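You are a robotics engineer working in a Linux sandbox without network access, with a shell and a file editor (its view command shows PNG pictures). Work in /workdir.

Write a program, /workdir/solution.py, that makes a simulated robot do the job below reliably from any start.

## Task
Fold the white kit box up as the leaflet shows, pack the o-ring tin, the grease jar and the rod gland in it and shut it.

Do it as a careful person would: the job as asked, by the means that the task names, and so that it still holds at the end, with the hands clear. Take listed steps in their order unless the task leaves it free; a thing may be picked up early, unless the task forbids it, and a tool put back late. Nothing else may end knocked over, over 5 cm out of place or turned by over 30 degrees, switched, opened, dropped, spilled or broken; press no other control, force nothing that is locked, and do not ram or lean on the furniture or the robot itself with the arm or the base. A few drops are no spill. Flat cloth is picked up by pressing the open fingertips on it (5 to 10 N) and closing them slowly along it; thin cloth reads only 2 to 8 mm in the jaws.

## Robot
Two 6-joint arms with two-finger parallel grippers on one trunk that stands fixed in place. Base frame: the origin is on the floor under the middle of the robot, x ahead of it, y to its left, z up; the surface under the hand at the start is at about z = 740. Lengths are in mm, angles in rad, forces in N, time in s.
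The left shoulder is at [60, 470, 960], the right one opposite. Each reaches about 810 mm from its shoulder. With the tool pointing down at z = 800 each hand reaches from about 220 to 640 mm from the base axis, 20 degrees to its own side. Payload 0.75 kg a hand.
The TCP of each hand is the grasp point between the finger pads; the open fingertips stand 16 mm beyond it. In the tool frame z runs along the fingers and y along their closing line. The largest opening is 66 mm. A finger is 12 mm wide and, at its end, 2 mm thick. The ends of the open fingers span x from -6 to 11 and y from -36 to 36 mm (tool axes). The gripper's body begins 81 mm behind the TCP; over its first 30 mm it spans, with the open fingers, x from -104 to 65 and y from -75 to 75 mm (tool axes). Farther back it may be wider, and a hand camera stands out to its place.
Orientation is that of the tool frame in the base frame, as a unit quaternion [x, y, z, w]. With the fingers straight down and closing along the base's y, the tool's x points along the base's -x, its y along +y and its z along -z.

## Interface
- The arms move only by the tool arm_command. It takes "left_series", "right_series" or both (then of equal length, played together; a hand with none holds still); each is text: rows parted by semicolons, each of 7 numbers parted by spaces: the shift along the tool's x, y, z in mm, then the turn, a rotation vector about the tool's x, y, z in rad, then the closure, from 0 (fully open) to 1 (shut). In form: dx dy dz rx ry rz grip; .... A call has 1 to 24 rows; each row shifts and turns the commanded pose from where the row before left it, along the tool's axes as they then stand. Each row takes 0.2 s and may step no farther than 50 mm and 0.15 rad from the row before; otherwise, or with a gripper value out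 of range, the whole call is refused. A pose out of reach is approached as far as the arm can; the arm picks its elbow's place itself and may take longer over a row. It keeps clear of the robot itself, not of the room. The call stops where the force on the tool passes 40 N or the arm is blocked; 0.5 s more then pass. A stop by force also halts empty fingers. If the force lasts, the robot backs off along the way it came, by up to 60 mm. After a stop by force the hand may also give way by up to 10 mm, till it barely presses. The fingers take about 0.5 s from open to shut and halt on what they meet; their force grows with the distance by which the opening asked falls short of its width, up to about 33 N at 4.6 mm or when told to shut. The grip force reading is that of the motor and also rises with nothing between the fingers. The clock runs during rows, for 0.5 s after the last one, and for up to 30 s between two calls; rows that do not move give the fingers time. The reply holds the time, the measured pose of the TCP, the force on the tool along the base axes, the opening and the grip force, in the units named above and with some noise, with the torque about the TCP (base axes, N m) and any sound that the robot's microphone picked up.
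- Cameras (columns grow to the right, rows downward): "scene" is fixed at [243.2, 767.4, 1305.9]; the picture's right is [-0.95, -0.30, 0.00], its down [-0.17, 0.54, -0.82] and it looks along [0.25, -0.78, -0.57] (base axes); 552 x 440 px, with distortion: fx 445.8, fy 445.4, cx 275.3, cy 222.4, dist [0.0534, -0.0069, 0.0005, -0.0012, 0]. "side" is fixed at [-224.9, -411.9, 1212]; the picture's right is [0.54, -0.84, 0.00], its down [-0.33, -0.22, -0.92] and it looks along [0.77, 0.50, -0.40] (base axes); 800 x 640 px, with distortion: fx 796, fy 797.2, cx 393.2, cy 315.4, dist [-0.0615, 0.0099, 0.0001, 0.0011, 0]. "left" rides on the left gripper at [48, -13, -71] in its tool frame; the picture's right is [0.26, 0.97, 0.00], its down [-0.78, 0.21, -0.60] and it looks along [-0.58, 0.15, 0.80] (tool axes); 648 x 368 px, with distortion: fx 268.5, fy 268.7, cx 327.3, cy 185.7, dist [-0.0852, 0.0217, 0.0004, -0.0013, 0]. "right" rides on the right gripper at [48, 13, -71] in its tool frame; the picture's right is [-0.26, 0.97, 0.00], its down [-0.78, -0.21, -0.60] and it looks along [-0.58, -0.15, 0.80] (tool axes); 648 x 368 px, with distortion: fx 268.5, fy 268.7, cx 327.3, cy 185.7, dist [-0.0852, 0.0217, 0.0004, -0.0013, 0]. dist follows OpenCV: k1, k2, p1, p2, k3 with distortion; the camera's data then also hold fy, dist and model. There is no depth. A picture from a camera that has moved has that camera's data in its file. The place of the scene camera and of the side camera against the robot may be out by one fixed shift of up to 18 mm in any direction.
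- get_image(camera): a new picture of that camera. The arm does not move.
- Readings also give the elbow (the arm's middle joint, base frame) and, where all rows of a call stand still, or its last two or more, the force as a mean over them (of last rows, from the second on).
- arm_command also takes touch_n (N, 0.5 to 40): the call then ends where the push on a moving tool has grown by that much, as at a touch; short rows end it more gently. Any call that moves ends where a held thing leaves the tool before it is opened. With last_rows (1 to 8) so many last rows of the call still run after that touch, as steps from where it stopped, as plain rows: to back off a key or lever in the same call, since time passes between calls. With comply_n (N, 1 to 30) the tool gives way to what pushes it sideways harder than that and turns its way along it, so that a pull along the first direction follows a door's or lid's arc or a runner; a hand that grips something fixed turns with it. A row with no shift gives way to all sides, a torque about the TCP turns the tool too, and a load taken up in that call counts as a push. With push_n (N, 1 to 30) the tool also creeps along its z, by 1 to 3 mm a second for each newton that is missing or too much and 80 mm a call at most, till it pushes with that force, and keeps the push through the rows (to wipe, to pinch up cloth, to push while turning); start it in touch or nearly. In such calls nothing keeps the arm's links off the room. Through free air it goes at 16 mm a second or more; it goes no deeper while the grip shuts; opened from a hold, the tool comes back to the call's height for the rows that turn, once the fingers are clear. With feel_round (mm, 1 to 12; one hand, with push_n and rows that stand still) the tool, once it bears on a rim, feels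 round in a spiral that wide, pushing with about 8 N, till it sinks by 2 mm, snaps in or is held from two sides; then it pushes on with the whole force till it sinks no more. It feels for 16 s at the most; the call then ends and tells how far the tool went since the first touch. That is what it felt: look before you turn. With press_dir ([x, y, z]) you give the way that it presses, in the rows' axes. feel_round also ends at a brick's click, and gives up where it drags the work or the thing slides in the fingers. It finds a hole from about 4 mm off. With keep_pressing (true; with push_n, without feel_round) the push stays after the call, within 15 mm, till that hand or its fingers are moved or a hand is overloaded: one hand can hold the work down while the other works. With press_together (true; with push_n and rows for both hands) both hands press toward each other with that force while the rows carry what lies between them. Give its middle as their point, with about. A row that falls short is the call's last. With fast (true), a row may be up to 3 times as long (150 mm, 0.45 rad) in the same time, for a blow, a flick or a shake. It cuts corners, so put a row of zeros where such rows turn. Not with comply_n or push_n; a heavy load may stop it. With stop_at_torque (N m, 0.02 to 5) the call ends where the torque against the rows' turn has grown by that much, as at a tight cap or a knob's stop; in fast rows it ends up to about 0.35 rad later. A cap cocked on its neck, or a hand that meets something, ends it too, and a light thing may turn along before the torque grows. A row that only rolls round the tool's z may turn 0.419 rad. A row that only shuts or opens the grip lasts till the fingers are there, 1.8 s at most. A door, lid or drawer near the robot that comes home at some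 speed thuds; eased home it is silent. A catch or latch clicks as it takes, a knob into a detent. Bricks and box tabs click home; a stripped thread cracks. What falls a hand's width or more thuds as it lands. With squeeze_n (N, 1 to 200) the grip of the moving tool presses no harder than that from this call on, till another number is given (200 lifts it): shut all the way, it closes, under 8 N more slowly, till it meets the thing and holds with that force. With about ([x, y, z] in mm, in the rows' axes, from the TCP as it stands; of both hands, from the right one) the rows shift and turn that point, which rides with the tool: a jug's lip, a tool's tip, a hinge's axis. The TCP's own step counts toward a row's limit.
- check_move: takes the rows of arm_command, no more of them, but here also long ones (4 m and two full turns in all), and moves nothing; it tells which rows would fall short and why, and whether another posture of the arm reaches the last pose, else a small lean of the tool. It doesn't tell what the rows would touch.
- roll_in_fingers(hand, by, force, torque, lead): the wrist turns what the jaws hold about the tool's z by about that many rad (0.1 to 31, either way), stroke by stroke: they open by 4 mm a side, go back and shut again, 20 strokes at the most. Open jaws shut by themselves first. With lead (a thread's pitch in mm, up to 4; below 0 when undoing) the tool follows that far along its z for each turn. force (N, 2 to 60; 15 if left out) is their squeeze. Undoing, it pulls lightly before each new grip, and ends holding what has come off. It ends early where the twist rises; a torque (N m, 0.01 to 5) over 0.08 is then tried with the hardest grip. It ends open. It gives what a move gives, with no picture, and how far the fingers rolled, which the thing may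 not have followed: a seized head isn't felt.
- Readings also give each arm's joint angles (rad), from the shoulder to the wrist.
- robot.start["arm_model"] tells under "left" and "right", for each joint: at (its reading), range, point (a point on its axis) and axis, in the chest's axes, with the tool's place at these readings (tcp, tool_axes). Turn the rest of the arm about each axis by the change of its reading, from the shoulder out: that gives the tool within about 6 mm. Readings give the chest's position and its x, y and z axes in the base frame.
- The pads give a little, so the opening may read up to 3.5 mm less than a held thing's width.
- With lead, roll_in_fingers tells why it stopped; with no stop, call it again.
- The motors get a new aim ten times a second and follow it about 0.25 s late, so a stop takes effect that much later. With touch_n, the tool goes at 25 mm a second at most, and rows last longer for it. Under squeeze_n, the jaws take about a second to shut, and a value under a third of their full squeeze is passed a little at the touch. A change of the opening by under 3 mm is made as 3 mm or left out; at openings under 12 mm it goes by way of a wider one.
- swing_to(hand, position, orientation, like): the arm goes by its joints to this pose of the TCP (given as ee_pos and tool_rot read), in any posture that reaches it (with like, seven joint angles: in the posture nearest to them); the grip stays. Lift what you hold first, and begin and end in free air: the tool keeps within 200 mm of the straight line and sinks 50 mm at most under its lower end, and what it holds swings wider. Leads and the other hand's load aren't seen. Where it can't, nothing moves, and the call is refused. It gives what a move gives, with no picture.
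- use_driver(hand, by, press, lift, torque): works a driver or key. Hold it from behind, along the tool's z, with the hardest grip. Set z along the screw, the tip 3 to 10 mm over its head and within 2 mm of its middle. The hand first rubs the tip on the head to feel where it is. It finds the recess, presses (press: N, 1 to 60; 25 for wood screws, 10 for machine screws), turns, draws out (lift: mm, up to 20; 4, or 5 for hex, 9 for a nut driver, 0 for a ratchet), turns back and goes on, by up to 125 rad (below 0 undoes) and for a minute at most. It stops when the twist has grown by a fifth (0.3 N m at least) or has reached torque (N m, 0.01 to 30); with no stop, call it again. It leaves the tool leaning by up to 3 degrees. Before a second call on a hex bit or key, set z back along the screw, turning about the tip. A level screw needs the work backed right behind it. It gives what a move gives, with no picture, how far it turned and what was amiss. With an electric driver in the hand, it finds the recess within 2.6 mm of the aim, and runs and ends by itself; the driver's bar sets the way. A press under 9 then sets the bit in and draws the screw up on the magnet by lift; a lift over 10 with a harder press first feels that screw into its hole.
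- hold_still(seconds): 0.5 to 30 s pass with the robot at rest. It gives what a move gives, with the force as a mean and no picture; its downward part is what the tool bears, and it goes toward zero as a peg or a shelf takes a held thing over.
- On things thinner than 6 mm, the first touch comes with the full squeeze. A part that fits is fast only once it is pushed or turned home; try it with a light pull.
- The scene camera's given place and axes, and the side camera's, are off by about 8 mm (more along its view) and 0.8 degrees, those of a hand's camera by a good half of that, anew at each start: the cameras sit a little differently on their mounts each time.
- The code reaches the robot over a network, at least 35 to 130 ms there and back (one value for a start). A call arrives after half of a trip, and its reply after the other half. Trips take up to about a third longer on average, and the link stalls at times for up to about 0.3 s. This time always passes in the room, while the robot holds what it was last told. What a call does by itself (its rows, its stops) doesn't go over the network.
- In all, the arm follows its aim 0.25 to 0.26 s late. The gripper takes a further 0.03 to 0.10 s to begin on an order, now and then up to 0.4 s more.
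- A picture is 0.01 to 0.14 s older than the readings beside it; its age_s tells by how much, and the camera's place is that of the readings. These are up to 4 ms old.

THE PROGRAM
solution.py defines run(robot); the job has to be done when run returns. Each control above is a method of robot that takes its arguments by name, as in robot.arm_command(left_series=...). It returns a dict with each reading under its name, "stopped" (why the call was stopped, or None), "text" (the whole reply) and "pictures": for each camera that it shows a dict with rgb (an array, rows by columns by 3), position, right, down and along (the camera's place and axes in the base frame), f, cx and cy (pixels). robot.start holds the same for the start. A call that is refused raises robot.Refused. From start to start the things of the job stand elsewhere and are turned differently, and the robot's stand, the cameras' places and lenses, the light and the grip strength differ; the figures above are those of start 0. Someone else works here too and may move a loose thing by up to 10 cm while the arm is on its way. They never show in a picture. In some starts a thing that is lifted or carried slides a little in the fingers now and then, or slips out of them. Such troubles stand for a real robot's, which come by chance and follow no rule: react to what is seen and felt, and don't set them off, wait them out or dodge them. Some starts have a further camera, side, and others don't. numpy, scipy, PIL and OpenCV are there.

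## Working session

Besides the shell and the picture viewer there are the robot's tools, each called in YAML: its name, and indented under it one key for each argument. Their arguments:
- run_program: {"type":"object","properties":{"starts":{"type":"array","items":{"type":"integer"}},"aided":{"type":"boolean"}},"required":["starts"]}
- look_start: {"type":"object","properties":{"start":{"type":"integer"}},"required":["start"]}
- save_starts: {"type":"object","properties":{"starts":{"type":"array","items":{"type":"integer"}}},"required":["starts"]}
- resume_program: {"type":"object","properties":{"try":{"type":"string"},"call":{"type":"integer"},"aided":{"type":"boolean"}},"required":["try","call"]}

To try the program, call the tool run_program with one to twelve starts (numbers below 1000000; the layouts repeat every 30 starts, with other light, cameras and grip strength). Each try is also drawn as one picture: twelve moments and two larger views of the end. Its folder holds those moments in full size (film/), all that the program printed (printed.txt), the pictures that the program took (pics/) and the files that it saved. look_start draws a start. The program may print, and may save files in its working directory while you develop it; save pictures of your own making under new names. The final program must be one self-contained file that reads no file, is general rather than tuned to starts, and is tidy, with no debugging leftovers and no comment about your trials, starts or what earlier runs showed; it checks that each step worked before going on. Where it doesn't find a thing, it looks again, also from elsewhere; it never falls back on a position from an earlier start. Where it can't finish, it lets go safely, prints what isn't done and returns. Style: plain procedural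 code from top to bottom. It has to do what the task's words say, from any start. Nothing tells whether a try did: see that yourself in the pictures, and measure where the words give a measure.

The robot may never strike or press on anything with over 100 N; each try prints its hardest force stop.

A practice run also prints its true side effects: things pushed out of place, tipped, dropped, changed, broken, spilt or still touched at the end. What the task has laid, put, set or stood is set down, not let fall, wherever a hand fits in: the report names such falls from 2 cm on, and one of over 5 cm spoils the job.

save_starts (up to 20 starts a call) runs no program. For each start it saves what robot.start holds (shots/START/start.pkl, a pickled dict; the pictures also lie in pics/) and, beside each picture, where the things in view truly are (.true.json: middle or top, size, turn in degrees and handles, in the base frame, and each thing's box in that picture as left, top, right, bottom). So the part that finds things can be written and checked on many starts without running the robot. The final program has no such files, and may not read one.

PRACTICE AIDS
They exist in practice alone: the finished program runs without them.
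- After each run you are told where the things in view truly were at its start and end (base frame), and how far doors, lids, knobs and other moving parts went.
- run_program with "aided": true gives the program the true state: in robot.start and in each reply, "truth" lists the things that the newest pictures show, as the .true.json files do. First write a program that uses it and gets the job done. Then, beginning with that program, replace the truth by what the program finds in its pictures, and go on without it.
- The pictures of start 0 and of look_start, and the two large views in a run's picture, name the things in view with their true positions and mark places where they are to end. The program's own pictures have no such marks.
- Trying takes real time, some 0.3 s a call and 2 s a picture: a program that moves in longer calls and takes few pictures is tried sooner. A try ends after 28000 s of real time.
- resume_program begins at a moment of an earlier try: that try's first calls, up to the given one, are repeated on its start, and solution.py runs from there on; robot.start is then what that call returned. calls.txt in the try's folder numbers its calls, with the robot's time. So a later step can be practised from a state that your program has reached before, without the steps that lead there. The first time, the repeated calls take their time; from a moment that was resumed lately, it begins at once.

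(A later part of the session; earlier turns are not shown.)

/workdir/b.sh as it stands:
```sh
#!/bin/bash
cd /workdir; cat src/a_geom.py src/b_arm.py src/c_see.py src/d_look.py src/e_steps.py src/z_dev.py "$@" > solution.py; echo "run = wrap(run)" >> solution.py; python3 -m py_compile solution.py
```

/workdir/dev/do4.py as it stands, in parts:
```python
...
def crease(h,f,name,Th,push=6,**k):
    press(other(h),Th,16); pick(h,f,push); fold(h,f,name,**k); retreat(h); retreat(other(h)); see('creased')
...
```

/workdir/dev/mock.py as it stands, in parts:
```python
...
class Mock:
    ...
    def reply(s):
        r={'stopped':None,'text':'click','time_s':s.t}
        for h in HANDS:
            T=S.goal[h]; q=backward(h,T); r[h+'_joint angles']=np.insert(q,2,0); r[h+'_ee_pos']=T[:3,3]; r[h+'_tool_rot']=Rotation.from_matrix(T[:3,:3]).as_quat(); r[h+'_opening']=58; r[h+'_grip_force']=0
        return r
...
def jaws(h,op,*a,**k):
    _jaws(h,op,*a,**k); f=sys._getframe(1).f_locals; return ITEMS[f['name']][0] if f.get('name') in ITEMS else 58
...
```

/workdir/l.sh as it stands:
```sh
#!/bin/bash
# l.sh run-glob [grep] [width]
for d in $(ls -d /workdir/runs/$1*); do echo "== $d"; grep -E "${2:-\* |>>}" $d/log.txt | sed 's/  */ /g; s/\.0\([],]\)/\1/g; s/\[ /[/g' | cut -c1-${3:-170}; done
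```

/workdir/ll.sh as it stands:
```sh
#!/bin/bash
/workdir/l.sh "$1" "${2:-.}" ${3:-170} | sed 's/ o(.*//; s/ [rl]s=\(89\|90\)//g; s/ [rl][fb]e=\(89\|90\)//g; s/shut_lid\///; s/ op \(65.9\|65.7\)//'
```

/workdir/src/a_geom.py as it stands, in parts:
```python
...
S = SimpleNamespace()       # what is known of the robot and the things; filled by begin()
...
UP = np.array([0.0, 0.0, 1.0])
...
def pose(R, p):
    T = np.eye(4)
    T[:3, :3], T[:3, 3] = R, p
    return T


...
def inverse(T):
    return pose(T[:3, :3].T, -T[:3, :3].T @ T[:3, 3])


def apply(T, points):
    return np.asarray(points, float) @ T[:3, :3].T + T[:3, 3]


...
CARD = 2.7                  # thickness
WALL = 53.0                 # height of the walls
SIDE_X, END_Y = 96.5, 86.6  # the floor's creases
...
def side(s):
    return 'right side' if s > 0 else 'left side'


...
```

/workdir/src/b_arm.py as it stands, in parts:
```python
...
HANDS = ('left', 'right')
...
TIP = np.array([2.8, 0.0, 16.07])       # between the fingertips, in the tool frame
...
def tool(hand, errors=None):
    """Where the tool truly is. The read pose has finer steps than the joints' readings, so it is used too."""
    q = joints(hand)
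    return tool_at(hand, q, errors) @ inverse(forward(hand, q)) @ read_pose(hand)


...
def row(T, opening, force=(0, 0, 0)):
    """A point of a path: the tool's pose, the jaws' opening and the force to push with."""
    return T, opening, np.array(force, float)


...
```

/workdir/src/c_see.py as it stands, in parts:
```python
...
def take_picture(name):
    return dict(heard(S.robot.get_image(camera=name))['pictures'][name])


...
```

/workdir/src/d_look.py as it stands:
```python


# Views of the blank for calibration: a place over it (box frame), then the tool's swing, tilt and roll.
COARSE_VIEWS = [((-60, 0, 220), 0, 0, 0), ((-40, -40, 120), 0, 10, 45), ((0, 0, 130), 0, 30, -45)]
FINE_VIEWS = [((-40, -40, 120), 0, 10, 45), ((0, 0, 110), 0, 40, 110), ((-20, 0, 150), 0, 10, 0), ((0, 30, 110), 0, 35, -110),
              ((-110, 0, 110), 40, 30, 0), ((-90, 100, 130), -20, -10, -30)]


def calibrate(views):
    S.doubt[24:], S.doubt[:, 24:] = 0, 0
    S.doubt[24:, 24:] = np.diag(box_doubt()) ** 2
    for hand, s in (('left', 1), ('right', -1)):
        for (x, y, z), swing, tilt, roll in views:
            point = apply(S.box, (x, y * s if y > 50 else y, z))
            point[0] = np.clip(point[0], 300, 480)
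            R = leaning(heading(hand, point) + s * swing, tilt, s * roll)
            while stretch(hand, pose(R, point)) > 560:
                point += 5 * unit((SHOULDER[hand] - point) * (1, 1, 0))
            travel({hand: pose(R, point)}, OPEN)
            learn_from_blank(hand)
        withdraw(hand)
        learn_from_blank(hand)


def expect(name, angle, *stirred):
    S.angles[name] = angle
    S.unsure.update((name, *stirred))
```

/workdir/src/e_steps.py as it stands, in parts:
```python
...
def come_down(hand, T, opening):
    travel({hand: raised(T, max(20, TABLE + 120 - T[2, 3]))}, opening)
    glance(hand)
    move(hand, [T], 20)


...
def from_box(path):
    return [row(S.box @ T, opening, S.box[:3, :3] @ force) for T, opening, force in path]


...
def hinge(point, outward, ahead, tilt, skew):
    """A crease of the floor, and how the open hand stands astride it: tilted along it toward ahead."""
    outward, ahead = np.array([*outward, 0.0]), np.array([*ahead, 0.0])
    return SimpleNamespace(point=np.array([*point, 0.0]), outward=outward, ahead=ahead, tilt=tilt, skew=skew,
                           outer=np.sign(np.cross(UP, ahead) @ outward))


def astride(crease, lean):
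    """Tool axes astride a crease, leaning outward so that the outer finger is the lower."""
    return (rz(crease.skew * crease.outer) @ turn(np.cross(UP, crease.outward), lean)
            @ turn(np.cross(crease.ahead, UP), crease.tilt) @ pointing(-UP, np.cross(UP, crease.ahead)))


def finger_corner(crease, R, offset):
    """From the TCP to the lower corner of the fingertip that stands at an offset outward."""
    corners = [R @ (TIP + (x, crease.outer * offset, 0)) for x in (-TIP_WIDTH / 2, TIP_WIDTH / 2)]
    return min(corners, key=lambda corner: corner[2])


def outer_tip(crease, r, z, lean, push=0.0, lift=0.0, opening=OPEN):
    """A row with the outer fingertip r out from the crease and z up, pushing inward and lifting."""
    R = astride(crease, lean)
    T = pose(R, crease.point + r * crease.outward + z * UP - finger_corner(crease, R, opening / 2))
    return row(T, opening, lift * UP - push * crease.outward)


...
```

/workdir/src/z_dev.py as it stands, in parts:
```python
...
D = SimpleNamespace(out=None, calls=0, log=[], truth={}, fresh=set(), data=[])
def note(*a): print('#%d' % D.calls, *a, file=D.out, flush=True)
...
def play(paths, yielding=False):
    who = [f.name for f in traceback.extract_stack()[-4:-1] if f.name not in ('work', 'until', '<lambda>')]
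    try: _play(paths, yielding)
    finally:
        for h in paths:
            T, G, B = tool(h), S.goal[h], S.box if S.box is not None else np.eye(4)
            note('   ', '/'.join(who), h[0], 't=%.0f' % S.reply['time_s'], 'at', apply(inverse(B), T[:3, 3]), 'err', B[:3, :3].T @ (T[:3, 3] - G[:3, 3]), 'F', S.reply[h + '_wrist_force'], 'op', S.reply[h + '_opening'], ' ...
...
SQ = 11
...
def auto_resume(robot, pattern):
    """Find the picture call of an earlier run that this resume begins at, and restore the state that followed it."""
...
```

run_program:
  starts: [2,4,5,8]
  aided: true

```text
start 2: the program ran to its end; ended at 628 s after 390 calls; force stops 0; side effects: none; picture: runs/069_start2/film.png
truly, at the start (base frame, mm): white kit box middle [327.0, 68.0, 741.0], turned -17.0 degrees; o-ring tin middle [379.0, -245.0, 751.0], turned -63.0 degrees; white kit box inside top [328.0, 69.0, 743.0], turned -17.0 degrees; grease jar middle [431.0, -143.0, 752.0], turned -85.0 degrees; rod gland middle [525.0, -182.0, 751.0], turned -127.0 degrees; white kit box right side middle [445.0, 32.0, 741.0], turned to 0.0 degrees (shut 90.0, open 0.0); white kit box back wall middle [361.0, 176.0, 741.0], turned to -0.0 degrees (shut 90.0, open 0.0); white kit box front wall middle [294.0, -41.0, 741.0], turned to -0.0 degrees (shut 90.0, open 0.0); white kit box left side middle [210.0, 104.0, 741.0], turned to 0.0 degrees (shut 90.0, open 0.0); white kit box wall top middle [286.0, -69.0, 741.0], turned to -0.0 degrees (shut 90.0, open 0.0); white kit box right back ear middle [478.0, 139.0, 741.0], turned to 0.0 degrees (shut 90.0, open 0.0); white kit box right front ear middle [412.0, -76.0, 741.0], turned to -0.0 degrees (shut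 90.0, open 0.0); white kit box inner wall middle [277.0, -97.0, 741.0], turned to -0.0 degrees (shut 90.0, open 0.0); white kit box left back ear middle [243.0, 211.0, 741.0], turned to 0.0 degrees (shut 90.0, open 0.0); white kit box left front ear middle [177.0, -4.0, 741.0], turned to -0.0 degrees (shut 90.0, open 0.0); white kit box lid middle [392.0, 279.0, 741.0], turned to 0.0 degrees (shut 90.0, open 0.0)
truly, at the end (base frame, mm): white kit box middle [450.0, 40.0, 741.0], turned 1.0 degrees; o-ring tin middle [379.0, -245.0, 751.0], turned -63.0 degrees; white kit box inside top [450.0, 42.0, 743.0], turned 1.0 degrees; grease jar middle [453.0, -277.0, 752.0], turned -100.0 degrees; rod gland middle [530.0, -263.0, 751.0], turned -135.0 degrees; white kit box left front ear middle [329.0, -75.0, 742.0], turned to 0.1 degrees (shut 90.0, open 0.0); white kit box left lid wing middle [332.0, 262.0, 742.0], turned to 0.2 degrees (shut 90.0, open 0.0); white kit box inner wall middle [453.0, -133.0, 742.0], turned to 0.1 degrees (shut 90.0, open 0.0); white kit box wall top middle [453.0, -103.0, 742.0], turned to -0.1 degrees (shut 90.0, open 0.0); white kit box lid flap middle [442.0, 365.0, 742.0], turned to 0.2 degrees (shut 90.0, open 0.0); white kit box lid middle [445.0, 261.0, 741.0], turned to -0.0 degrees (shut 90.0, open 0.0); white kit box front wall middle [452.0, -73.0, 742.0], turned to 0.1 degrees (shut 90.0, open 0.0); white kit box left back ear middle [324.0, 150.0, 742.0], turned to 0.2 degrees (shut 90.0, open 0.0); white kit box left side middle [326.0, 37.0, 742.0], turned to 0.1 degrees (shut 90.0, open 0.0); white kit box back wall middle [447.0, 153.0, 741.0], turned to -0.0 degrees (shut 90.0, open 0.0); white kit box right lid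 wing middle [557.0, 267.0, 742.0], turned to 0.1 degrees (shut 90.0, open 0.0)
truly, parts that move: white kit box right side turns from 90 (shut) to 0 (open) degrees: 0 at the start, 0 to 0.1 on the way, 0.1 at the end; white kit box back wall turns from 90 (shut) to 0 (open) degrees: -0 at the start, -0.1 to 0.1 on the way, -0 at the end; white kit box front wall turns from 90 (shut) to 0 (open) degrees: -0 at the start, -0.1 to 0.1 on the way, 0.1 at the end; white kit box left side turns from 90 (shut) to 0 (open) degrees: 0 at the start, 0 to 0.2 on the way, 0.1 at the end; white kit box wall top turns from 90 (shut) to 0 (open) degrees: -0 at the start, -0.1 to 0.7 on the way, -0.1 at the end; white kit box right back ear turns from 90 (shut) to 0 (open) degrees: 0 at the start, 0 to 0 on the way, 0 at the end; white kit box right front ear turns from 90 (shut) to 0 (open) degrees: -0 at the start, -0 to 0.1 on the way, 0 at the end; white kit box inner wall turns from 90 (shut) to 0 (open) degrees: -0 at the start, -0 to 0.2 on the way, 0.1 at the end
Not done: folding up the left side, and the steps after it.

start 4: the program ran to its end; ended at 1072 s after 593 calls; force stops 0; side effects: none; picture: runs/069_start4/film.png
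truly, at the start (base frame, mm): white kit box middle [440.0, 98.0, 741.0], turned -15.0 degrees; o-ring tin middle [427.0, -229.0, 751.0], turned -127.0 degrees; white kit box inside top [441.0, 100.0, 743.0], turned -15.0 degrees; grease jar middle [596.0, -105.0, 752.0], turned -47.0 degrees; rod gland middle [567.0, -279.0, 751.0], turned 111.0 degrees; white kit box left side middle [321.0, 129.0, 741.0], turned to 0.0 degrees (shut 90.0, open 0.0); white kit box left back ear middle [349.0, 238.0, 741.0], turned to 0.0 degrees (shut 90.0, open 0.0); white kit box left front ear middle [293.0, 20.0, 741.0], turned to -0.0 degrees (shut 90.0, open 0.0); white kit box back wall middle [469.0, 208.0, 741.0], turned to -0.0 degrees (shut 90.0, open 0.0); white kit box front wall middle [412.0, -12.0, 741.0], turned to -0.0 degrees (shut 90.0, open 0.0); white kit box wall top middle [404.0, -41.0, 741.0], turned to -0.0 degrees (shut 90.0, open 0.0); white kit box inner wall middle [397.0, -69.0, 741.0], turned to -0.0 degrees (shut 90.0, open 0.0); white kit box left lid wing middle [387.0, 344.0, 741.0], turned to 0.0 degrees (shut 90.0, open 0.0); white kit box right side middle [559.0, 67.0, 741.0], turned to 0.0 degrees (shut 90.0, open 0.0); white kit box lid middle [496.0, 312.0, 741.0], turned to 0.0 degrees (shut 90.0, open 0.0); white kit box right back ear middle [587.0, 176.0, 741.0], turned to 0.0 degrees (shut 90.0, open 0.0)
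truly, at the end (base frame, mm): white kit box middle [360.0, -15.0, 741.0], turned -15.0 degrees; o-ring tin middle [312.0, -14.0, 754.0], turned -174.0 degrees; white kit box inside top [361.0, -14.0, 743.0], turned -15.0 degrees; grease jar middle [367.0, -4.0, 755.0], turned -46.0 degrees; rod gland middle [407.0, -39.0, 754.0], turned 65.0 degrees; white kit box wall top middle [339.0, -96.0, 795.0], turned to 81.4 degrees (shut 90.0, open 0.0); white kit box front wall middle [338.0, -99.0, 768.0], turned to 89.5 degrees (shut 90.0, open 0.0); white kit box inner wall middle [340.0, -92.0, 769.0], turned to 97.7 degrees (shut 90.0, open 0.0); white kit box lid flap middle [341.0, -88.0, 772.0], turned to 87.1 degrees (shut 90.0, open 0.0); white kit box left front ear middle [274.0, -79.0, 768.0], turned to 89.6 degrees (shut 90.0, open 0.0); white kit box right front ear middle [404.0, -113.0, 768.0], turned to 89.6 degrees (shut 90.0, open 0.0); white kit box lid middle [362.0, -8.0, 794.0], turned to 92.7 degrees (shut 90.0, open 0.0); white kit box left lid wing middle [272.0, 12.0, 773.0], turned to 88.8 degrees (shut 90.0, open 0.0); white kit box left side middle [267.0, 9.0, 768.0], turned to 90.0 degrees (shut 90.0, open 0.0); white kit box right lid wing middle [451.0, -35.0, 773.0], turned to 88.1 degrees (shut 90.0, open 0.0); white kit box right side middle [453.0, -40.0, 768.0], turned to 89.9 degrees (shut 90.0, open 0.0)
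truly, parts that move: white kit box left side turns from 90 (shut) to 0 (open) degrees: 0 at the start, 0 to 158.7 on the way, 90 at the end; white kit box left back ear turns from 90 (shut) to 0 (open) degrees: 0 at the start, -70.4 to 155.6 on the way, 89.5 at the end; white kit box left front ear turns from 90 (shut) to 0 (open) degrees: -0 at the start, -70.5 to 157 on the way, 89.6 at the end; white kit box back wall turns from 90 (shut) to 0 (open) degrees: -0 at the start, -4.3 to 90.5 on the way, 87.6 at the end; white kit box front wall turns from 90 (shut) to 0 (open) degrees: -0 at the start, -0.1 to 90.5 on the way, 89.5 at the end; white kit box wall top turns from 90 (shut) to 0 (open) degrees: -0 at the start, -0.3 to 98.3 on the way, 81.4 at the end; white kit box inner wall turns from 90 (shut) to 0 (open) degrees: -0 at the start, -0 to 110.1 on the way, 97.7 at the end; white kit box left lid wing turns from 90 (shut) to 0 (open) degrees: 0 at the start, 0 to 152.7 on the way, 88.8 at the end
packing the rod gland: stopped in row 4 (right hand): the held thing left the tool; the commanded pose is now the measured one; trying again
The box is folded, packed and shut.

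start 5: the program ran to its end; ended at 1024 s after 612 calls; force stops 0; side effects: kit box left dust is still touched; picture: runs/069_start5/film.png
truly, at the start (base frame, mm): white kit box middle [413.0, 46.0, 741.0], turned -23.0 degrees; o-ring tin middle [331.0, -240.0, 751.0], turned 60.0 degrees; white kit box inside top [413.0, 48.0, 743.0], turned -23.0 degrees; grease jar middle [575.0, -118.0, 752.0], turned -82.0 degrees; rod gland middle [534.0, -320.0, 751.0], turned -17.0 degrees; white kit box left side middle [300.0, 95.0, 741.0], turned to 0.0 degrees (shut 90.0, open 0.0); white kit box front wall middle [368.0, -58.0, 741.0], turned to -0.0 degrees (shut 90.0, open 0.0); white kit box left front ear middle [255.0, -8.0, 741.0], turned to -0.0 degrees (shut 90.0, open 0.0); white kit box back wall middle [458.0, 150.0, 741.0], turned to -0.0 degrees (shut 90.0, open 0.0); white kit box left back ear middle [344.0, 198.0, 741.0], turned to 0.0 degrees (shut 90.0, open 0.0); white kit box wall top middle [356.0, -85.0, 741.0], turned to -0.0 degrees (shut 90.0, open 0.0); white kit box inner wall middle [344.0, -112.0, 741.0], turned to -0.0 degrees (shut 90.0, open 0.0); white kit box right side middle [526.0, -3.0, 741.0], turned to 0.0 degrees (shut 90.0, open 0.0); white kit box right front ear middle [481.0, -106.0, 741.0], turned to -0.0 degrees (shut 90.0, open 0.0); white kit box right back ear middle [570.0, 101.0, 741.0], turned to 0.0 degrees (shut 90.0, open 0.0); white kit box lid middle [500.0, 249.0, 741.0], turned to 0.0 degrees (shut 90.0, open 0.0)
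truly, at the end (base frame, mm): white kit box middle [334.0, 9.0, 809.0], turned 71.0 degrees; o-ring tin middle [334.0, -261.0, 751.0], turned 87.0 degrees; white kit box inside top [332.0, 10.0, 809.0], turned 71.0 degrees; grease jar middle [455.0, -266.0, 752.0], turned -53.0 degrees; rod gland middle [534.0, -320.0, 751.0], turned -17.0 degrees; white kit box left front ear middle [366.0, -88.0, 855.0], turned to 87.8 degrees (shut 90.0, open 0.0); white kit box inner wall middle [379.0, -29.0, 897.0], turned to 65.1 degrees (shut 90.0, open 0.0); white kit box wall top middle [404.0, -39.0, 902.0], turned to 51.7 degrees (shut 90.0, open 0.0); white kit box left side middle [290.0, -81.0, 808.0], turned to 88.2 degrees (shut 90.0, open 0.0); white kit box front wall middle [405.0, -32.0, 874.0], turned to 52.6 degrees (shut 90.0, open 0.0); white kit box right side middle [350.0, 96.0, 855.0], turned to 91.0 degrees (shut 90.0, open 0.0); white kit box left back ear middle [232.0, -22.0, 777.0], turned to 88.9 degrees (shut 90.0, open 0.0); white kit box right front ear middle [408.0, 37.0, 886.0], turned to 89.5 degrees (shut 90.0, open 0.0); white kit box right back ear middle [274.0, 102.0, 809.0], turned to 88.5 degrees (shut 90.0, open 0.0); white kit box back wall middle [245.0, 54.0, 755.0], turned to -6.0 degrees (shut 90.0, open 0.0); white kit box right lid wing middle [201.0, 201.0, 718.0], turned to 0.2 degrees (shut 90.0, open 0.0)
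truly, parts that move: white kit box left side turns from 90 (shut) to 0 (open) degrees: 0 at the start, 0 to 155.1 on the way, 88.2 at the end; white kit box front wall turns from 90 (shut) to 0 (open) degrees: -0 at the start, -8.6 to 90.7 on the way, 52.6 at the end; white kit box left front ear turns from 90 (shut) to 0 (open) degrees: -0 at the start, -57.6 to 157 on the way, 87.8 at the end; white kit box back wall turns from 90 (shut) to 0 (open) degrees: -0 at the start, -16.5 to 2.3 on the way, -6 at the end; white kit box left back ear turns from 90 (shut) to 0 (open) degrees: 0 at the start, -57.6 to 156.4 on the way, 88.9 at the end; white kit box wall top turns from 90 (shut) to 0 (open) degrees: -0 at the start, -0.3 to 96.8 on the way, 51.7 at the end; white kit box inner wall turns from 90 (shut) to 0 (open) degrees: -0 at the start, -0 to 120.4 on the way, 65.1 at the end; white kit box right side turns from 90 (shut) to 0 (open) degrees: 0 at the start, 0 to 159.2 on the way, 91 at the end
making room for the blank: the jaws missed the grease jar; trying again
turning in the right back ear: the jaws missed the ear; trying again
turning in the right front ear: a pose is out of reach; trying again
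turning in the right front ear: a pose is out of reach; trying again
rolling the front wall: stopped in row 14 (right hand): the arm was blocked; the commanded pose is now the measured one; trying again
rolling the front wall: a pose is out of reach; trying again
rolling the front wall: a pose is out of reach; trying again
rolling the front wall: a pose is out of reach; trying again
rolling the front wall: a pose is out of reach; trying again
rolling the front wall: a pose is out of reach; trying again
rolling the front wall: a pose is out of reach; trying again
rolling the front wall: a pose is out of reach; trying again
Not done: rolling the front wall, and the steps after it.

start 8: the program ran to its end; ended at 623 s after 364 calls; force stops 0; side effects: none; picture: runs/069_start8/film.png
truly, at the start (base frame, mm): white kit box middle [415.0, 178.0, 741.0], turned -48.0 degrees; o-ring tin middle [472.0, -109.0, 751.0], turned 42.0 degrees; white kit box inside top [416.0, 179.0, 743.0], turned -48.0 degrees; grease jar middle [559.0, -280.0, 752.0], turned 83.0 degrees; rod gland middle [349.0, -245.0, 751.0], turned 161.0 degrees; white kit box front wall middle [331.0, 102.0, 741.0], turned to -0.0 degrees (shut 90.0, open 0.0); white kit box wall top middle [309.0, 82.0, 741.0], turned to -0.0 degrees (shut 90.0, open 0.0); white kit box inner wall middle [287.0, 62.0, 741.0], turned to -0.0 degrees (shut 90.0, open 0.0); white kit box right front ear middle [414.0, 11.0, 741.0], turned to -0.0 degrees (shut 90.0, open 0.0); white kit box left front ear middle [249.0, 194.0, 741.0], turned to -0.0 degrees (shut 90.0, open 0.0); white kit box right side middle [498.0, 87.0, 741.0], turned to 0.0 degrees (shut 90.0, open 0.0); white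 kit box left side middle [332.0, 269.0, 741.0], turned to 0.0 degrees (shut 90.0, open 0.0); white kit box back wall middle [499.0, 254.0, 741.0], turned to -0.0 degrees (shut 90.0, open 0.0); white kit box right back ear middle [581.0, 162.0, 741.0], turned to 0.0 degrees (shut 90.0, open 0.0); white kit box left back ear middle [416.0, 345.0, 741.0], turned to 0.0 degrees (shut 90.0, open 0.0); white kit box lid middle [579.0, 327.0, 741.0], turned to 0.0 degrees (shut 90.0, open 0.0)
truly, at the end (base frame, mm): white kit box middle [435.0, 39.0, 742.0], turned 0.0 degrees; o-ring tin middle [455.0, -262.0, 751.0], turned 29.0 degrees; white kit box inside top [435.0, 40.0, 743.0], turned 0.0 degrees; grease jar middle [559.0, -280.0, 752.0], turned 83.0 degrees; rod gland middle [349.0, -245.0, 751.0], turned 161.0 degrees; white kit box left front ear middle [312.0, -74.0, 742.0], turned to 0.0 degrees (shut 90.0, open 0.0); white kit box left lid wing middle [323.0, 264.0, 742.0], turned to 0.2 degrees (shut 90.0, open 0.0); white kit box inner wall middle [434.0, -134.0, 742.0], turned to 0.1 degrees (shut 90.0, open 0.0); white kit box wall top middle [434.0, -105.0, 742.0], turned to -0.1 degrees (shut 90.0, open 0.0); white kit box lid flap middle [436.0, 363.0, 742.0], turned to 0.3 degrees (shut 90.0, open 0.0); white kit box lid middle [436.0, 260.0, 741.0], turned to -0.0 degrees (shut 90.0, open 0.0); white kit box front wall middle [435.0, -75.0, 742.0], turned to -0.0 degrees (shut 90.0, open 0.0); white kit box left back ear middle [312.0, 152.0, 742.0], turned to 0.2 degrees (shut 90.0, open 0.0); white kit box left side middle [312.0, 39.0, 742.0], turned to 0.0 degrees (shut 90.0, open 0.0); white kit box back wall middle [435.0, 152.0, 741.0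], turned to 0.0 degrees (shut 90.0, open 0.0); white kit box right lid wing middle [548.0, 263.0, 742.0], turned to 0.4 degrees (shut 90.0, open 0.0)
truly, parts that move: white kit box front wall turns from 90 (shut) to 0 (open) degrees: -0 at the start, -0.1 to 0.1 on the way, -0 at the end; white kit box wall top turns from 90 (shut) to 0 (open) degrees: -0 at the start, -0.2 to 1.2 on the way, -0.1 at the end; white kit box inner wall turns from 90 (shut) to 0 (open) degrees: -0 at the start, -0 to 0.2 on the way, 0.1 at the end; white kit box right front ear turns from 90 (shut) to 0 (open) degrees: -0 at the start, -0 to 0.1 on the way, 0 at the end; white kit box left front ear turns from 90 (shut) to 0 (open) degrees: -0 at the start, -0 to -0 on the way, 0 at the end; white kit box right side turns from 90 (shut) to 0 (open) degrees: 0 at the start, 0 to 0.2 on the way, 0.1 at the end; white kit box left side turns from 90 (shut) to 0 (open) degrees: 0 at the start, 0 to 0.1 on the way, 0 at the end; white kit box back wall turns from 90 (shut) to 0 (open) degrees: -0 at the start, -0.1 to 0.1 on the way, 0 at the end
Not done: folding up the left side, and the steps after it.
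```

```bash
cd /workdir; ./ll.sh 069 "print|pressed|>>|lag|end" 130; for d in runs/069*; do grep "truth look" $d/log.txt | tail -1 | cut -c1-200; done
```

```text
== /workdir/runs/069_start2
#390 * print Not done: folding up the left side, and the steps after it.
#390 * end sim 628 real 381 Sun Dec 27 11:05:53 2026
== /workdir/runs/069_start4
#390 >> ['heard: click, click']
#391 * pressed 9 2
#428 bend_wings_and_flap/bend/travel l t=754 at [-32.3 295.4 259.4] err [-1. -0.1 -0.6] F [1.6, -1, 5.8] op 45.9 d 387
#430 bend_wings_and_flap/bend/travel l t=763 at [131.2 296.3 131.1] err [0.3 -1.2 0.3] F [-19.1, 0, 3] op 45.9 d 540
#431 bend_wings_and_flap/bend/move l t=765 at [125.9 246.2 99. ] err [-0.8 -0.1 -0.6] F [3.9, 0.7, 5.1] op 45.9 d 526
#434 bend_wings_and_flap/bend l t=774 at [57.7 247.2 103. ] err [1. 3.7 -3.4] F [4, 0.2, 4.7] op 5.2 d 354
#436 bend_wings_and_flap/bend l t=782 at [92. 232.1 129.1] err [1.1 4. -0.5] F [-15.3, 2.5, 0.9] op 1.9 d 474
#438 bend_wings_and_flap/bend/move l t=785 at [91.1 285. 169.1] err [0.3 -0.3 -0.9] F [1.4, -1, -9.5] op 25.9 d 487
#439 bend_wings_and_flap/bend/travel l t=790 at [-31.2 295.9 258.6] err [0.1 0.4 -1.4] F [15.1, 0.7, 1.3] op 45.9 d 387
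#440 bend_wings_and_flap/bend/travel l t=794 at [-131. 296. 132.1] err [-0.1 -1.5 1.3] F [3, 1.3, 5.9] op 45.9 d 268
#441 bend_wings_and_flap/bend/move l t=795 at [-126.8 246. 101.3] err [-0.1 -0.3 1.6] F [3.6, 1.1, 6.8] op 45.9 d 252
#444 bend_wings_and_flap/bend l t=804 at [-56.8 244.8 106.3] err [-0. 1.3 -0. ] F [-15.2, 2.3, 3.5] op 4.4 d 411
#446 bend_wings_and_flap/bend l t=813 at [-91.8 229.4 128.8] err [-0.9 1.3 -0.8] F [11.5, 1.7, -7.9] op 1.9 d 295
#448 bend_wings_and_flap/bend/move l t=816 at [-90.5 283.6 169.8] err [0.3 -1.7 -0.2] F [-0.8, -1, -10.2] op 25.9 d 316
#449 bend_wings_and_flap/bend/travel l t=822 at [-30.2 296.2 259.3] err [1.1 0.6 -0.7] F [1.5, 1.1, -7.2] op 45.9 d 387
#450 bend_wings_and_flap/bend/travel l t=826 at [-9. 345.4 161.8] err [-1.3 -1.6 -0.3] F [0.8, -0.4, 4.4] op 45.9 d 383
#451 bend_wings_and_flap/bend/move l t=827 at [2.5 296.6 130.6] err [-0.3 -0.3 -0.1] F [1.8, 1.6, 5.4] op 45.9 d 370
#453 bend_wings_and_flap/bend l t=834 at [4.3 239.4 128.2] err [1.6 -0.5 1.2] F [-9, 12.4, 4.7] op 1.9 d 444
#455 bend_wings_and_flap/bend l t=841 at [2.8 263.8 143.3] err [0.1 0.8 -2. ] F [12.9, -8.7, -2.2] op 1.9 d 384
#457 bend_wings_and_flap/bend/move l t=844 at [-8.4 249.9 211.6] err [1. 0.4 -1.3] F [1.3, -1, -9.3] op 25.9 d 404
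#458 bend_wings_and_flap/travel l t=848 at [-31. 296.1 258.8] err [0.3 0.6 -1.2] F [14.4, -1.7, -0.3] op 25.9 d 387
#459 bend_wings_and_flap/travel l t=851 at [-82. 253.3 310.1] err [1. 0.5 0.1] F [2.3, -0.2, -7.9] d 418
#533 >> ['stopped in row 4 (right hand): the held thing left the tool; the commanded pose is now the measured one']
#533 * print packing the rod gland: stopped in row 4 (right hand): the held thing left the tool; the commanded pose is now the mea
#580 * lag -7.421471776978251
#593 * print The box is folded, packed and shut.
#593 * end sim 1072 real 654 Sun Dec 27 11:05:55 2026
== /workdir/runs/069_start5
#54 * print making room for the blank: the jaws missed the grease jar; trying again
#265 * print turning in the right back ear: the jaws missed the ear; trying again
#303 * print turning in the right front ear: a pose is out of reach; trying again
#323 * print turning in the right front ear: a pose is out of reach; trying again
#479 * pressed 9 0
#480 * pressed 13 0
#481 * pressed 16 0
#482 * pressed 19 0
#483 * pressed 22 0
#504 * pressed 9 0
#505 * pressed 13 0
#506 * pressed 16 0
#507 * pressed 19 0
#508 * pressed 22 0
#527 >> ['stopped in row 14 (right hand): the arm was blocked; the commanded pose is now the measured one']
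#527 * print rolling the front wall: stopped in row 14 (right hand): the arm was blocked; the commanded pose is now the measured o
#538 * print rolling the front wall: a pose is out of reach; trying again
#549 * print rolling the front wall: a pose is out of reach; trying again
#560 * print rolling the front wall: a pose is out of reach; trying again
#571 * print rolling the front wall: a pose is out of reach; trying again
#582 * print rolling the front wall: a pose is out of reach; trying again
#593 * print rolling the front wall: a pose is out of reach; trying again
#604 * print rolling the front wall: a pose is out of reach; trying again
#612 * print Not done: rolling the front wall, and the steps after it.
#612 * end sim 1023 real 631 Sun Dec 27 11:05:55 2026
== /workdir/runs/069_start8
#364 * print Not done: folding up the left side, and the steps after it.
#364 * end sim 623 real 379 Sun Dec 27 11:05:55 2026
#390 * truth look [450.0, 40.0, 741.0] 1.0 0  o(379,-245,751|0) g(453,-277,752|0) r(530,-263,751|0)
#593 * truth look [360.0, -15.0, 741.0] -15.0 0 fw=90 wt=81 iw=98 l=93 lf=87 rs=90 rfe=90 rlw=88 ls=90 lfe=90 llw=89 o(312,-14,754|0) g(367,-4,755|0) r(407,-39,754|0)
#612 * truth look [334.0, 9.0, 809.0] 71.0 31 fw=53 wt=52 iw=65 bw=-6 rs=91 rbe=88 rfe=90 ls=88 lbe=89 lfe=88 o(334,-261,751|0) g(455,-266,752|0) r(534,-320,751|0)
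#364 * truth look [435.0, 39.0, 742.0] 0.0 0  o(455,-262,751|0) g(559,-280,752|0) r(349,-245,751|0)
```

```bash
cd /workdir && for r in 069_start2 069_start8 069_start4 069_start5; do ./ll.sh $r "lever_up|\* down|pinched|\* lever|truth (peek|look)" 135 | grep -v -E "travel|withdraw|come_down" | awk '/lever_up/{f=1} f' | head -26 | sed 's/raise_side\///; s/lever_up\///' | cut -c1-120; echo; done | head -90; cat dev/lv.py
```

```text
#137 both l t=207 at [-118.2 69.6 19.4] err [0.8 -1.3 0.2] F [-2.1, 0.4, 17] op 56.8 d 376
#137 both r t=207 at [-116.7 -72.1 19.4] err [2.4 -0.6 0.2] F [-1.1, -0.8, 19.2] op 56.6 d 439
#137 * down
#139 * pinched [53.4, 50.4]
#140 both l t=220 at [-111.7 71.4 26.6] err [-0.7 -3. -1.9] F [-4.3, -0.4, 12.5] op 42.6 d 432
#140 both r t=220 at [-112.7 -73.9 26.6] err [-1.7 1.1 -2. ] F [-7, -3.7, 16] op 42.0 d 484
#141 * truth peek [438, 44, 741] -1.0 0
#142 both l t=221 at [-105.6 70.3 29.9] err [-0.9 -3.6 -2.8] F [-6.4, 0.4, 13] op 42.0 d 469
#142 both r t=221 at [-106. -73.5 29.9] err [-1.4 1.1 -2.8] F [-5.4, -0.8, 15.3] op 41.2 d 516
#143 * truth peek [438, 44, 741] -1.0 0
#144 * lever {'left': 42.8, 'right': 42.2}
#145 both l t=225 at [-104.1 72.9 44.9] err [0.6 -1. 0.2] F [10.5, -10.2, -8.8] op 42.6 d 469
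#145 both r t=225 at [-106.1 -75.2 44.1] err [-1.4 -0.7 -0.6] F [12.1, 13.6, -9.2] op 42.6 d 515
#153 * truth look [437, 43, 741] -1.0 0
#160 both l t=245 at [-117.7 69.6 19.4] err [1.4 -1.3 0.2] F [-7.3, 2.7, 15.7] op 58.0 d 379
#160 both r t=245 at [-117.9 -71.7 19.3] err [1.2 -0.1 0.1] F [-5.8, -5.6, 18.1] op 57.2 d 441
#160 * down
#162 * pinched [55.7, 50.7]
#163 both l t=258 at [-110.4 75.4 26.4] err [0.6 1. -2.1] F [-6.8, 4, 15.8] op 42.6 d 434
#163 both r t=258 at [-112.1 -74.1 26.6] err [-1.2 1. -1.9] F [-8.4, -5.3, 17.6] op 42.2 d 487
#164 * truth peek [442, 43, 741] 0.0 0
#165 both l t=260 at [-104.2 74.3 29.4] err [0.5 0.4 -3.3] F [-7.6, 4, 14.9] op 42.2 d 472
#165 both r t=260 at [-106.2 -73.5 30. ] err [-1.5 1.1 -2.7] F [-8.6, -5.2, 16.4] op 41.6 d 519
#166 * truth peek [442, 43, 741] 0.0 0
#167 * lever {'left': 43.2, 'right': 42.4}
#168 both l t=264 at [-103.2 73.3 44.6] err [1.5 -0.7 -0. ] F [10.5, -9.9, -9.5] op 43.3 d 471

#119 both l t=197 at [-117.4 71.3 19.5] err [1.6 0.3 0.3] F [-6.5, 3.7, 17.9] op 56.9 d 376
#119 both r t=197 at [-118.2 -71.7 19.6] err [0.8 -0.1 0.4] F [-2.5, -2.3, 15.6] op 56.9 d 441
#119 * down
#121 * pinched [52.2, 50.4]
#122 both l t=210 at [-111.2 73.8 26.5] err [-0.1 -0.6 -2. ] F [-5.4, 1.3, 13.5] op 42.1 d 433
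#122 both r t=210 at [-112.7 -74.3 27.1] err [-1.7 0.7 -1.4] F [-5.6, -4, 16.4] op 42.8 d 484
#123 * truth peek [438, 44, 741] -3.0 0
#124 both l t=212 at [-105. 72.8 29.4] err [-0.3 -1.1 -3.3] F [-7.8, 0.7, 13.6] op 41.8 d 472
#124 both r t=212 at [-106.5 -74.1 30.4] err [-1.8 0.4 -2.3] F [-6.9, -2.1, 16.8] op 42.5 d 515
#125 * truth peek [438, 44, 741] -3.0 0
#126 * lever {'left': 42.8, 'right': 43.1}
#127 both l t=216 at [-104.7 74.7 43.9] err [-0. 0.7 -0.8] F [13.5, -11.1, -9.6] op 42.1 d 471
#127 both r t=216 at [-104.9 -75.6 43.8] err [-0.2 -1. -0.9] F [11, 12.6, -8.9] op 43.2 d 515
#135 * truth look [438, 44, 741] -2.0 0
#142 both l t=238 at [-117. 71. 19.6] err [2. 0.1 0.4] F [-6.4, 3.5, 13.6] op 56.9 d 379
#142 both r t=238 at [-118. -71.3 19.3] err [1. 0.2 0.1] F [-4.3, -3.7, 16.5] op 57.2 d 443
#142 * down
#144 * pinched [51.1, 50.8]
#145 both l t=252 at [-112.2 73.3 26.6] err [-1.1 -1.1 -1.9] F [-8.6, 1, 14.7] op 43.2 d 436
#145 both r t=252 at [-111.6 -74.5 26.8] err [-0.6 0.5 -1.7] F [-5.5, -3.7, 16] op 41.4 d 487
#146 * truth peek [443, 45, 741] -2.0 0
#147 both l t=254 at [-106.2 72.6 30.1] err [-1.5 -1.3 -2.6] F [-8.7, 1.3, 13.6] op 42.8 d 474
#147 both r t=254 at [-105.2 -74.4 30.1] err [-0.6 0.2 -2.6] F [-6.4, -5.1, 16.6] op 40.7 d 519
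#148 * truth peek [443, 45, 742] -2.0 0
#149 * lever {'left': 43.8, 'right': 41.7}
#150 both l t=258 at [-104.6 73.9 43.5] err [0.1 -0.1 -1.1] F [10.1, -8.9, -9.6] op 43.6 d 474

#122 both l t=188 at [-116.8 70.5 19.6] err [2.3 -0.4 0.4] F [-7.4, 4.5, 17.6] op 57.0 d 372
#122 both r t=188 at [-119.4 -71.6 19.3] err [-0.4 -0. 0.1] F [0.8, 4.4, 18.4] op 57.0 d 444
#122 * down
#124 * pinched [53.6, 52.2]
#125 both l t=201 at [-112.5 70.7 28.4] err [-1.4 -3.7 -0.1] F [-8.2, 0.6, 14.9] op 49.2 d 431
#125 both r t=201 at [-113.6 -74. 28.5] err [-2.6 1. 0. ] F [-8.3, -5.5, 19.1] op 49.6 d 486
#126 * truth peek [437, 47, 741] -3.0 0 ls=20
#127 both l t=203 at [-105.9 69.6 32.4] err [-1.2 -4.4 -0.3] F [-7.9, 0.7, 17] op 49.2 d 470
#127 both r t=203 at [-107. -73.9 32.9] err [-2.3 0.7 0.2] F [-10.6, -7.2, 18.5] op 49.6 d 517
#128 * truth peek [437, 47, 741] -3.0 0 ls=32
#129 * lever {'left': 50.2, 'right': 50.6}
#130 both l t=208 at [-105.2 73.9 44.1] err [-0.5 -0.1 -0.6] F [9.3, -9, -7.8] op 50.3 d 469
#130 both r t=208 at [-104.5 -75.6 44.1] err [0.1 -1. -0.6] F [12.1, 13.8, -8.8] op 50.7 d 516
#138 * truth look [438, 48, 741] -3.0 0 ls=13
#157 * truth look [436, 51, 741] -3.0 0 lbe=-35 lfe=-35
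#172 * truth look [373, 26, 742] -1.0 0 lbe=-35 lfe=-35
#179 both l t=294 at [117.5 73.2 19.9] err [-1.5 2.3 0.8] F [21.5, -12.3, 6.4] op 57.4 d 531
#179 both r t=294 at [117.8 -74.1 19.9] err [-1.2 -2.5 0.7] F [18.1, 11.9, 6] op 57.4 d 550
#179 * down
#181 * pinched [51.1, 51.1]
#182 both l t=309 at [106. 73.5 28.6] err [-5. -0.9 0.1] F [13.6, -11.2, 8.6] op 50.3 d 471
#182 both r t=309 at [106.6 -76.4 28.1] err [-4.4 -1.4 -0.4] F [15.7, 13.9, 5.9] op 49.2 d 496
#183 * truth peek [363, 26, 741] -1.0 0 rs=20 lbe=-35
#184 both l t=311 at [99.3 73. 32.4] err [-5.4 -0.9 -0.3] F [5.8, -9.6, 6] op 48.8 d 440
#184 both r t=311 at [101.1 -77.3 31.9] err [-3.5 -2.7 -0.8] F [7.9, 12, 5] op 48.5 d 469
#185 * truth peek [362, 26, 741] -1.0 0 rs=32 lfe=-35

#151 both l t=230 at [-117.5 71.2 19. ] err [1.6 0.2 -0.2] F [-7.4, 3.5, 16.7] op 57.0 d 378
#151 both r t=230 at [-121.5 -71.4 19.4] err [-2.5 0.2 0.2] F [-3.6, -0.7, 18.6] op 57.4 d 441
#151 * down
#153 * pinched [52.7, 52.4]
#154 both l t=243 at [-112.8 71.5 27.6] err [-1.8 -2.9 -0.9] F [-8.3, -1.9, 14.3] op 49.6 d 434
#154 both r t=243 at [-115.2 -73.7 28.4] err [-4.2 1.3 -0.1] F [-9.3, -5.7, 18.5] op 49.6 d 486
#155 * truth peek [439, 42, 741] -2.0 0 ls=20
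#156 both l t=245 at [-105.9 70.8 32. ] err [-1.2 -3.2 -0.7] F [-9.6, 1.2, 17] op 49.3 d 472
#156 both r t=245 at [-108.3 -73.6 32.9] err [-3.6 1. 0.2] F [-10.8, -8, 19.5] op 49.6 d 518
import glob,pickle,re,sys
for f in sorted(glob.glob('/workdir/src/[a-e]_*.py')): exec(open(f).read())
np.set_printoptions(precision=1,suppress=True,linewidth=220)
for run_ in sorted(glob.glob('/workdir/runs/%s*'%sys.argv[1])):
    L=open(run_+'/log.txt').read().split('\n'); data=pickle.load(open(run_+'/data.pkl','rb')); log=pickle.load(open(run_+'/log.pkl','rb'))
    for i,l in enumerate(L):
        if '* pinched' not in l: continue
        call=int(l.split()[0][1:]); t=float(re.search(r't=(\d+)',L[i-1])[1]); e=[e for e in log if e['call']<call][-1]; vars(S).update(pickle.loads(e['S']))
        k=next(j for j,d in enumerate(data) if d['time_s']>t-.6); s=1 if apply(inverse(S.box),data[k]['left_ee_pos'])[0]>0 else -1
        out=''
        for h in HANDS:
            for j in (k,k+2,k+3):
                S.reply=data[j]; T=inverse(S.box)@tool(h); w=S.reply[h+'_opening']
                P=np.array([min([apply(T,TIP+(x,u*w/2,0)) for x in(-4.9,4.9)],key=lambda p:p[2]) for u in(1,-1)]); P=P[np.argsort(P[:,0]*s)]
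                out+=' [%.1f %.1f|%.1f %.1f]'%(P[0,0]*s-SIDE_X,P[0,2],P[1,0]*s-SIDE_X,P[1,2]) if j<k+3 else ' w%.0f ;'%w
        print(run_[-7:],call,s,out)
```

```bash
cd /workdir && grep -h "saved fine" runs/069_start[28]/log.txt; python3 dev/lv.py 069 | head -30; cat > src/x.py <<'EOF'

def lever_up(s):
    creases = {hand: hinge((s * SIDE_X, e * 74), (s, 0), (0, -e), 23 - e, 4) for hand, e in zip(HANDS, (1, -1))}
    def both(keys, yielding=False):
        play({hand: from_box([key(creases[hand], S.opening[hand]) for key in keys]) for hand in HANDS}, yielding)
    def closing_in(r, z, lean, push=0.0, down=0.0):
        return lambda crease, opening: outer_tip(crease, r, z, lean, push, -down, 57)
    def levering(angle, z, down):
        def key(crease, opening):
            R = astride(crease, 2.8 - angle)
            return row(pose(R, crease.point + (-7 * s, 0, CARD + z) - finger_corner(crease, R, -28.5)), opening, -down * UP)
        return key
    def st(tag, pics=True):
        out = ''
        for h in HANDS:
            T = inverse(S.box) @ tool(h); w = S.reply[h + '_opening']
            P = np.array([min([apply(T, TIP + (x, u * w / 2, 0)) for x in (-4.9, 4.9)], key=lambda p: p[2]) for u in (1, -1)]); P = P[np.argsort(P[:, 0] * s)]
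            out += ' [in %.1f %.2f|out %.1f %.2f] w%.1f g%.1f' % (P[0, 0] * s - SIDE_X, P[0, 2], P[1, 0] * s - SIDE_X, P[1, 2], w, S.reply[h + '_grip_force'])
            if pics: take_picture(h)
        note('* st', tag, out, D.truth[side(s)]['now'], D.truth['white kit box']['centre'])
    for hand in HANDS:
        come_down(hand, S.box @ outer_tip(creases[hand], WALL + 6, 12, 6.5, opening=57)[0], 57)
    both([closing_in(WALL + 6, z, 6.5, 0, down) for z, down in ((7, 0), (3, 0), (0, 1), (0, 2))]); st('table', False)
    both([closing_in(WALL + 6, 0, 6.5, 0, 8)] * 3); st('table8', False)
    both([levering(a, 0, 8) for a in (-2, 0, 2, 4, 4, 4)]); st('card8', False)
    both([closing_in(WALL + 6, z, 6.5, 0, down) for z, down in ((7, 0), (7, 0), (3, 0), (0, 1), (0, 2))])
    both([closing_in(WALL + r, 0, 6.5, 2, 2) for r in (3, 0, -2, -3, -3)]); st('shoved')
    both([closing_in(WALL - 3, 0, lean, 2, down) for lean, down in ((4.5, 2), (2.8, 4), (2.8, 8), (2.8, 13), (2.8, 13))]); st('down')
    for hand in HANDS:
        jaws(hand, 42, 1, squeeze_n=SQ); st('pinch' + hand, hand == 'right')
    for angle in (1, 2.5, 4, 7, 11, 16, 21):
        both([levering(angle, 0, 13)], True); st(angle, angle in (2.5, 7))
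def run(robot):
    auto_resume(robot, '069_start*'); lever_up(-1)
EOF
./b.sh src/y_truth.py src/x.py
```

```text
#130 * saved fine
#112 * saved fineTraceback (most recent call last):
  File "/workdir/dev/lv.py", line 8, in <module>
    call=int(l.split()[0][1:]); t=float(re.search(r't=(\d+)',L[i-1])[1]); e=[e for e in log if e['call']<call][-1]; vars(S).update(pickle.loads(e['S']))
                                        ~~~~~~~~~~~~~~~~~~~~~~~~~~~~^^^
TypeError: 'NoneType' object is not subscriptable
```

resume_program:
  try: "069_start8"
  call: 112
  aided: true

```text
start 8: the program ran to its end; ended at 224 s after 31 calls; force stops 0; side effects: kit box left side is still touched; picture: runs/070_start8/film.png
truly, at the start (base frame, mm): white kit box middle [415.0, 178.0, 741.0], turned -48.0 degrees; o-ring tin middle [472.0, -109.0, 751.0], turned 42.0 degrees; white kit box inside top [416.0, 179.0, 743.0], turned -48.0 degrees; grease jar middle [559.0, -280.0, 752.0], turned 83.0 degrees; rod gland middle [349.0, -245.0, 751.0], turned 161.0 degrees; white kit box front wall middle [331.0, 102.0, 741.0], turned to -0.0 degrees (shut 90.0, open 0.0); white kit box wall top middle [309.0, 82.0, 741.0], turned to -0.0 degrees (shut 90.0, open 0.0); white kit box inner wall middle [287.0, 62.0, 741.0], turned to -0.0 degrees (shut 90.0, open 0.0); white kit box right front ear middle [414.0, 11.0, 741.0], turned to -0.0 degrees (shut 90.0, open 0.0); white kit box left front ear middle [249.0, 194.0, 741.0], turned to -0.0 degrees (shut 90.0, open 0.0); white kit box right side middle [498.0, 87.0, 741.0], turned to 0.0 degrees (shut 90.0, open 0.0); white kit box left side middle [332.0, 269.0, 741.0], turned to 0.0 degrees (shut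 90.0, open 0.0); white kit box back wall middle [499.0, 254.0, 741.0], turned to -0.0 degrees (shut 90.0, open 0.0); white kit box right back ear middle [581.0, 162.0, 741.0], turned to 0.0 degrees (shut 90.0, open 0.0); white kit box left back ear middle [416.0, 345.0, 741.0], turned to 0.0 degrees (shut 90.0, open 0.0); white kit box lid middle [579.0, 327.0, 741.0], turned to 0.0 degrees (shut 90.0, open 0.0)
truly, at the end (base frame, mm): white kit box middle [439.0, 44.0, 742.0], turned -3.0 degrees; o-ring tin middle [455.0, -262.0, 751.0], turned 29.0 degrees; white kit box inside top [439.0, 45.0, 743.0], turned -3.0 degrees; grease jar middle [559.0, -280.0, 752.0], turned 83.0 degrees; rod gland middle [349.0, -245.0, 751.0], turned 161.0 degrees; white kit box left front ear middle [311.0, -63.0, 742.0], turned to 0.1 degrees (shut 90.0, open 0.0); white kit box left back ear middle [322.0, 162.0, 742.0], turned to 0.2 degrees (shut 90.0, open 0.0); white kit box left side middle [316.0, 50.0, 741.0], turned to 0.0 degrees (shut 90.0, open 0.0); white kit box front wall middle [433.0, -69.0, 742.0], turned to 0.0 degrees (shut 90.0, open 0.0); white kit box back wall middle [445.0, 157.0, 742.0], turned to 0.1 degrees (shut 90.0, open 0.0); white kit box wall top middle [432.0, -99.0, 742.0], turned to -0.1 degrees (shut 90.0, open 0.0); white kit box left lid wing middle [338.0, 274.0, 742.0], turned to 0.2 degrees (shut 90.0, open 0.0); white kit box inner wall middle [431.0, -129.0, 742.0], turned to 0.1 degrees (shut 90.0, open 0.0); white kit box lid middle [450.0, 265.0, 742.0], turned to -0.1 degrees (shut 90.0, open 0.0); white kit box right back ear middle [567.0, 150.0, 742.0], turned to 0.1 degrees (shut 90.0, open 0.0); white kit box right front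 ear middle [556.0, -75.0, 742.0], turned to 0.0 degrees (shut 90.0, open 0.0)
truly, parts that move: white kit box front wall turns from 90 (shut) to 0 (open) degrees: -0 at the start, -0.1 to -0 on the way, 0 at the end; white kit box wall top turns from 90 (shut) to 0 (open) degrees: -0 at the start, -0.2 to 1.2 on the way, -0.1 at the end; white kit box inner wall turns from 90 (shut) to 0 (open) degrees: -0 at the start, -0 to 0.2 on the way, 0.1 at the end; white kit box right front ear turns from 90 (shut) to 0 (open) degrees: -0 at the start, -0 to 0.1 on the way, 0 at the end; white kit box left front ear turns from 90 (shut) to 0 (open) degrees: -0 at the start, -0 to 0.1 on the way, 0.1 at the end; white kit box right side turns from 90 (shut) to 0 (open) degrees: 0 at the start, 0 to 0.2 on the way, 0.2 at the end; white kit box left side turns from 90 (shut) to 0 (open) degrees: 0 at the start, 0 to 0.1 on the way, 0 at the end; white kit box back wall turns from 90 (shut) to 0 (open) degrees: -0 at the start, -0.1 to 0.1 on the way, 0.1 at the end
```

```bash
cd /workdir && ./ll.sh 070 "\* |>>" 200; ls runs/070*/pics | grep png | tr '\n' ' '
```

```text
== /workdir/runs/070_start8
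#0 * from 069_start8 112 0.6577782450524082
#119 * st table [in 3.7 6.92|out 60.4 0.61] w57.2 g0.8 [in 2.9 6.60|out 59.5 0.24] w57.2 g0.0 0.1 [434, 45, 742]
#120 * st table8 [in 3.7 6.45|out 60.2 0.43] w56.9 g0.1 [in 2.9 6.03|out 59.4 0.13] w56.9 g0.1 0.1 [434, 45, 742]
#121 * st card8 [in -0.0 2.86|out 55.9 4.30] w56.2 g0.1 [in 1.7 2.38|out 57.6 3.95] w56.2 g0.2 0.1 [434, 45, 742]
#125 * st shoved [in -7.3 7.31|out 49.4 0.84] w57.2 g1.4 [in -8.4 6.65|out 48.4 0.42] w57.2 g0.1 -0.0 [439, 43, 742]
#128 * st down [in -8.3 2.95|out 48.5 0.30] w56.9 g0.1 [in -8.8 2.58|out 48.2 0.26] w57.2 g0.5 0.0 [439, 44, 741]
#129 * st pinchleft [in -3.7 2.58|out 47.7 0.45] w51.5 g9.4 [in -8.8 2.47|out 48.0 0.16] w56.9 g0.4 0.0 [439, 44, 741]
#132 * st pinchright [in -3.6 2.52|out 47.4 0.49] w51.1 g9.8 [in -2.8 2.25|out 47.5 0.06] w50.4 g8.8 0.1 [439, 44, 741]
#133 * st 1 [in -1.2 2.76|out 47.6 1.12] w49.0 g8.4 [in 4.6 2.36|out 48.0 1.14] w43.6 g4.5 0.1 [439, 44, 741]
#136 * st 2.5 [in 1.6 2.41|out 47.5 2.05] w46.1 g9.2 [in 4.3 2.50|out 47.8 2.66] w43.6 g3.6 0.1 [439, 43, 742]
#137 * st 4 [in 2.6 2.43|out 45.0 3.14] w42.5 g0.5 [in 4.4 2.32|out 46.0 3.24] w41.8 g0.0 0.1 [439, 43, 742]
#140 * st 7 [in 2.9 2.82|out 45.1 5.52] w42.5 g0.4 [in 4.3 2.71|out 45.9 5.97] w41.8 g0.0 0.0 [439, 44, 742]
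#141 * st 11 [in 2.6 2.66|out 44.6 8.48] w42.5 g0.0 [in 4.5 3.01|out 45.3 8.88] w41.4 g0.0 0.0 [439, 44, 742]
#142 * st 16 [in 2.9 2.98|out 43.8 12.22] w42.1 g0.1 [in 4.1 3.09|out 44.3 12.51] w41.4 g0.1 0.0 [439, 44, 742]
#143 * st 21 [in 2.7 3.09|out 42.6 15.78] w42.1 g0.0 [in 4.0 3.41|out 42.9 16.12] w41.0 g0.0 0.0 [439, 44, 742]
#143 * end sim 224 real 32 Sun Dec 27 11:21:05 2026
138_right.png 140_left.png 143_right.png 151_left.png 152_right.png 154_left.png 155_right.png 159_left.png 160_right.png 163_left.png 164_right.png 168_left.png 169_right.png 
```

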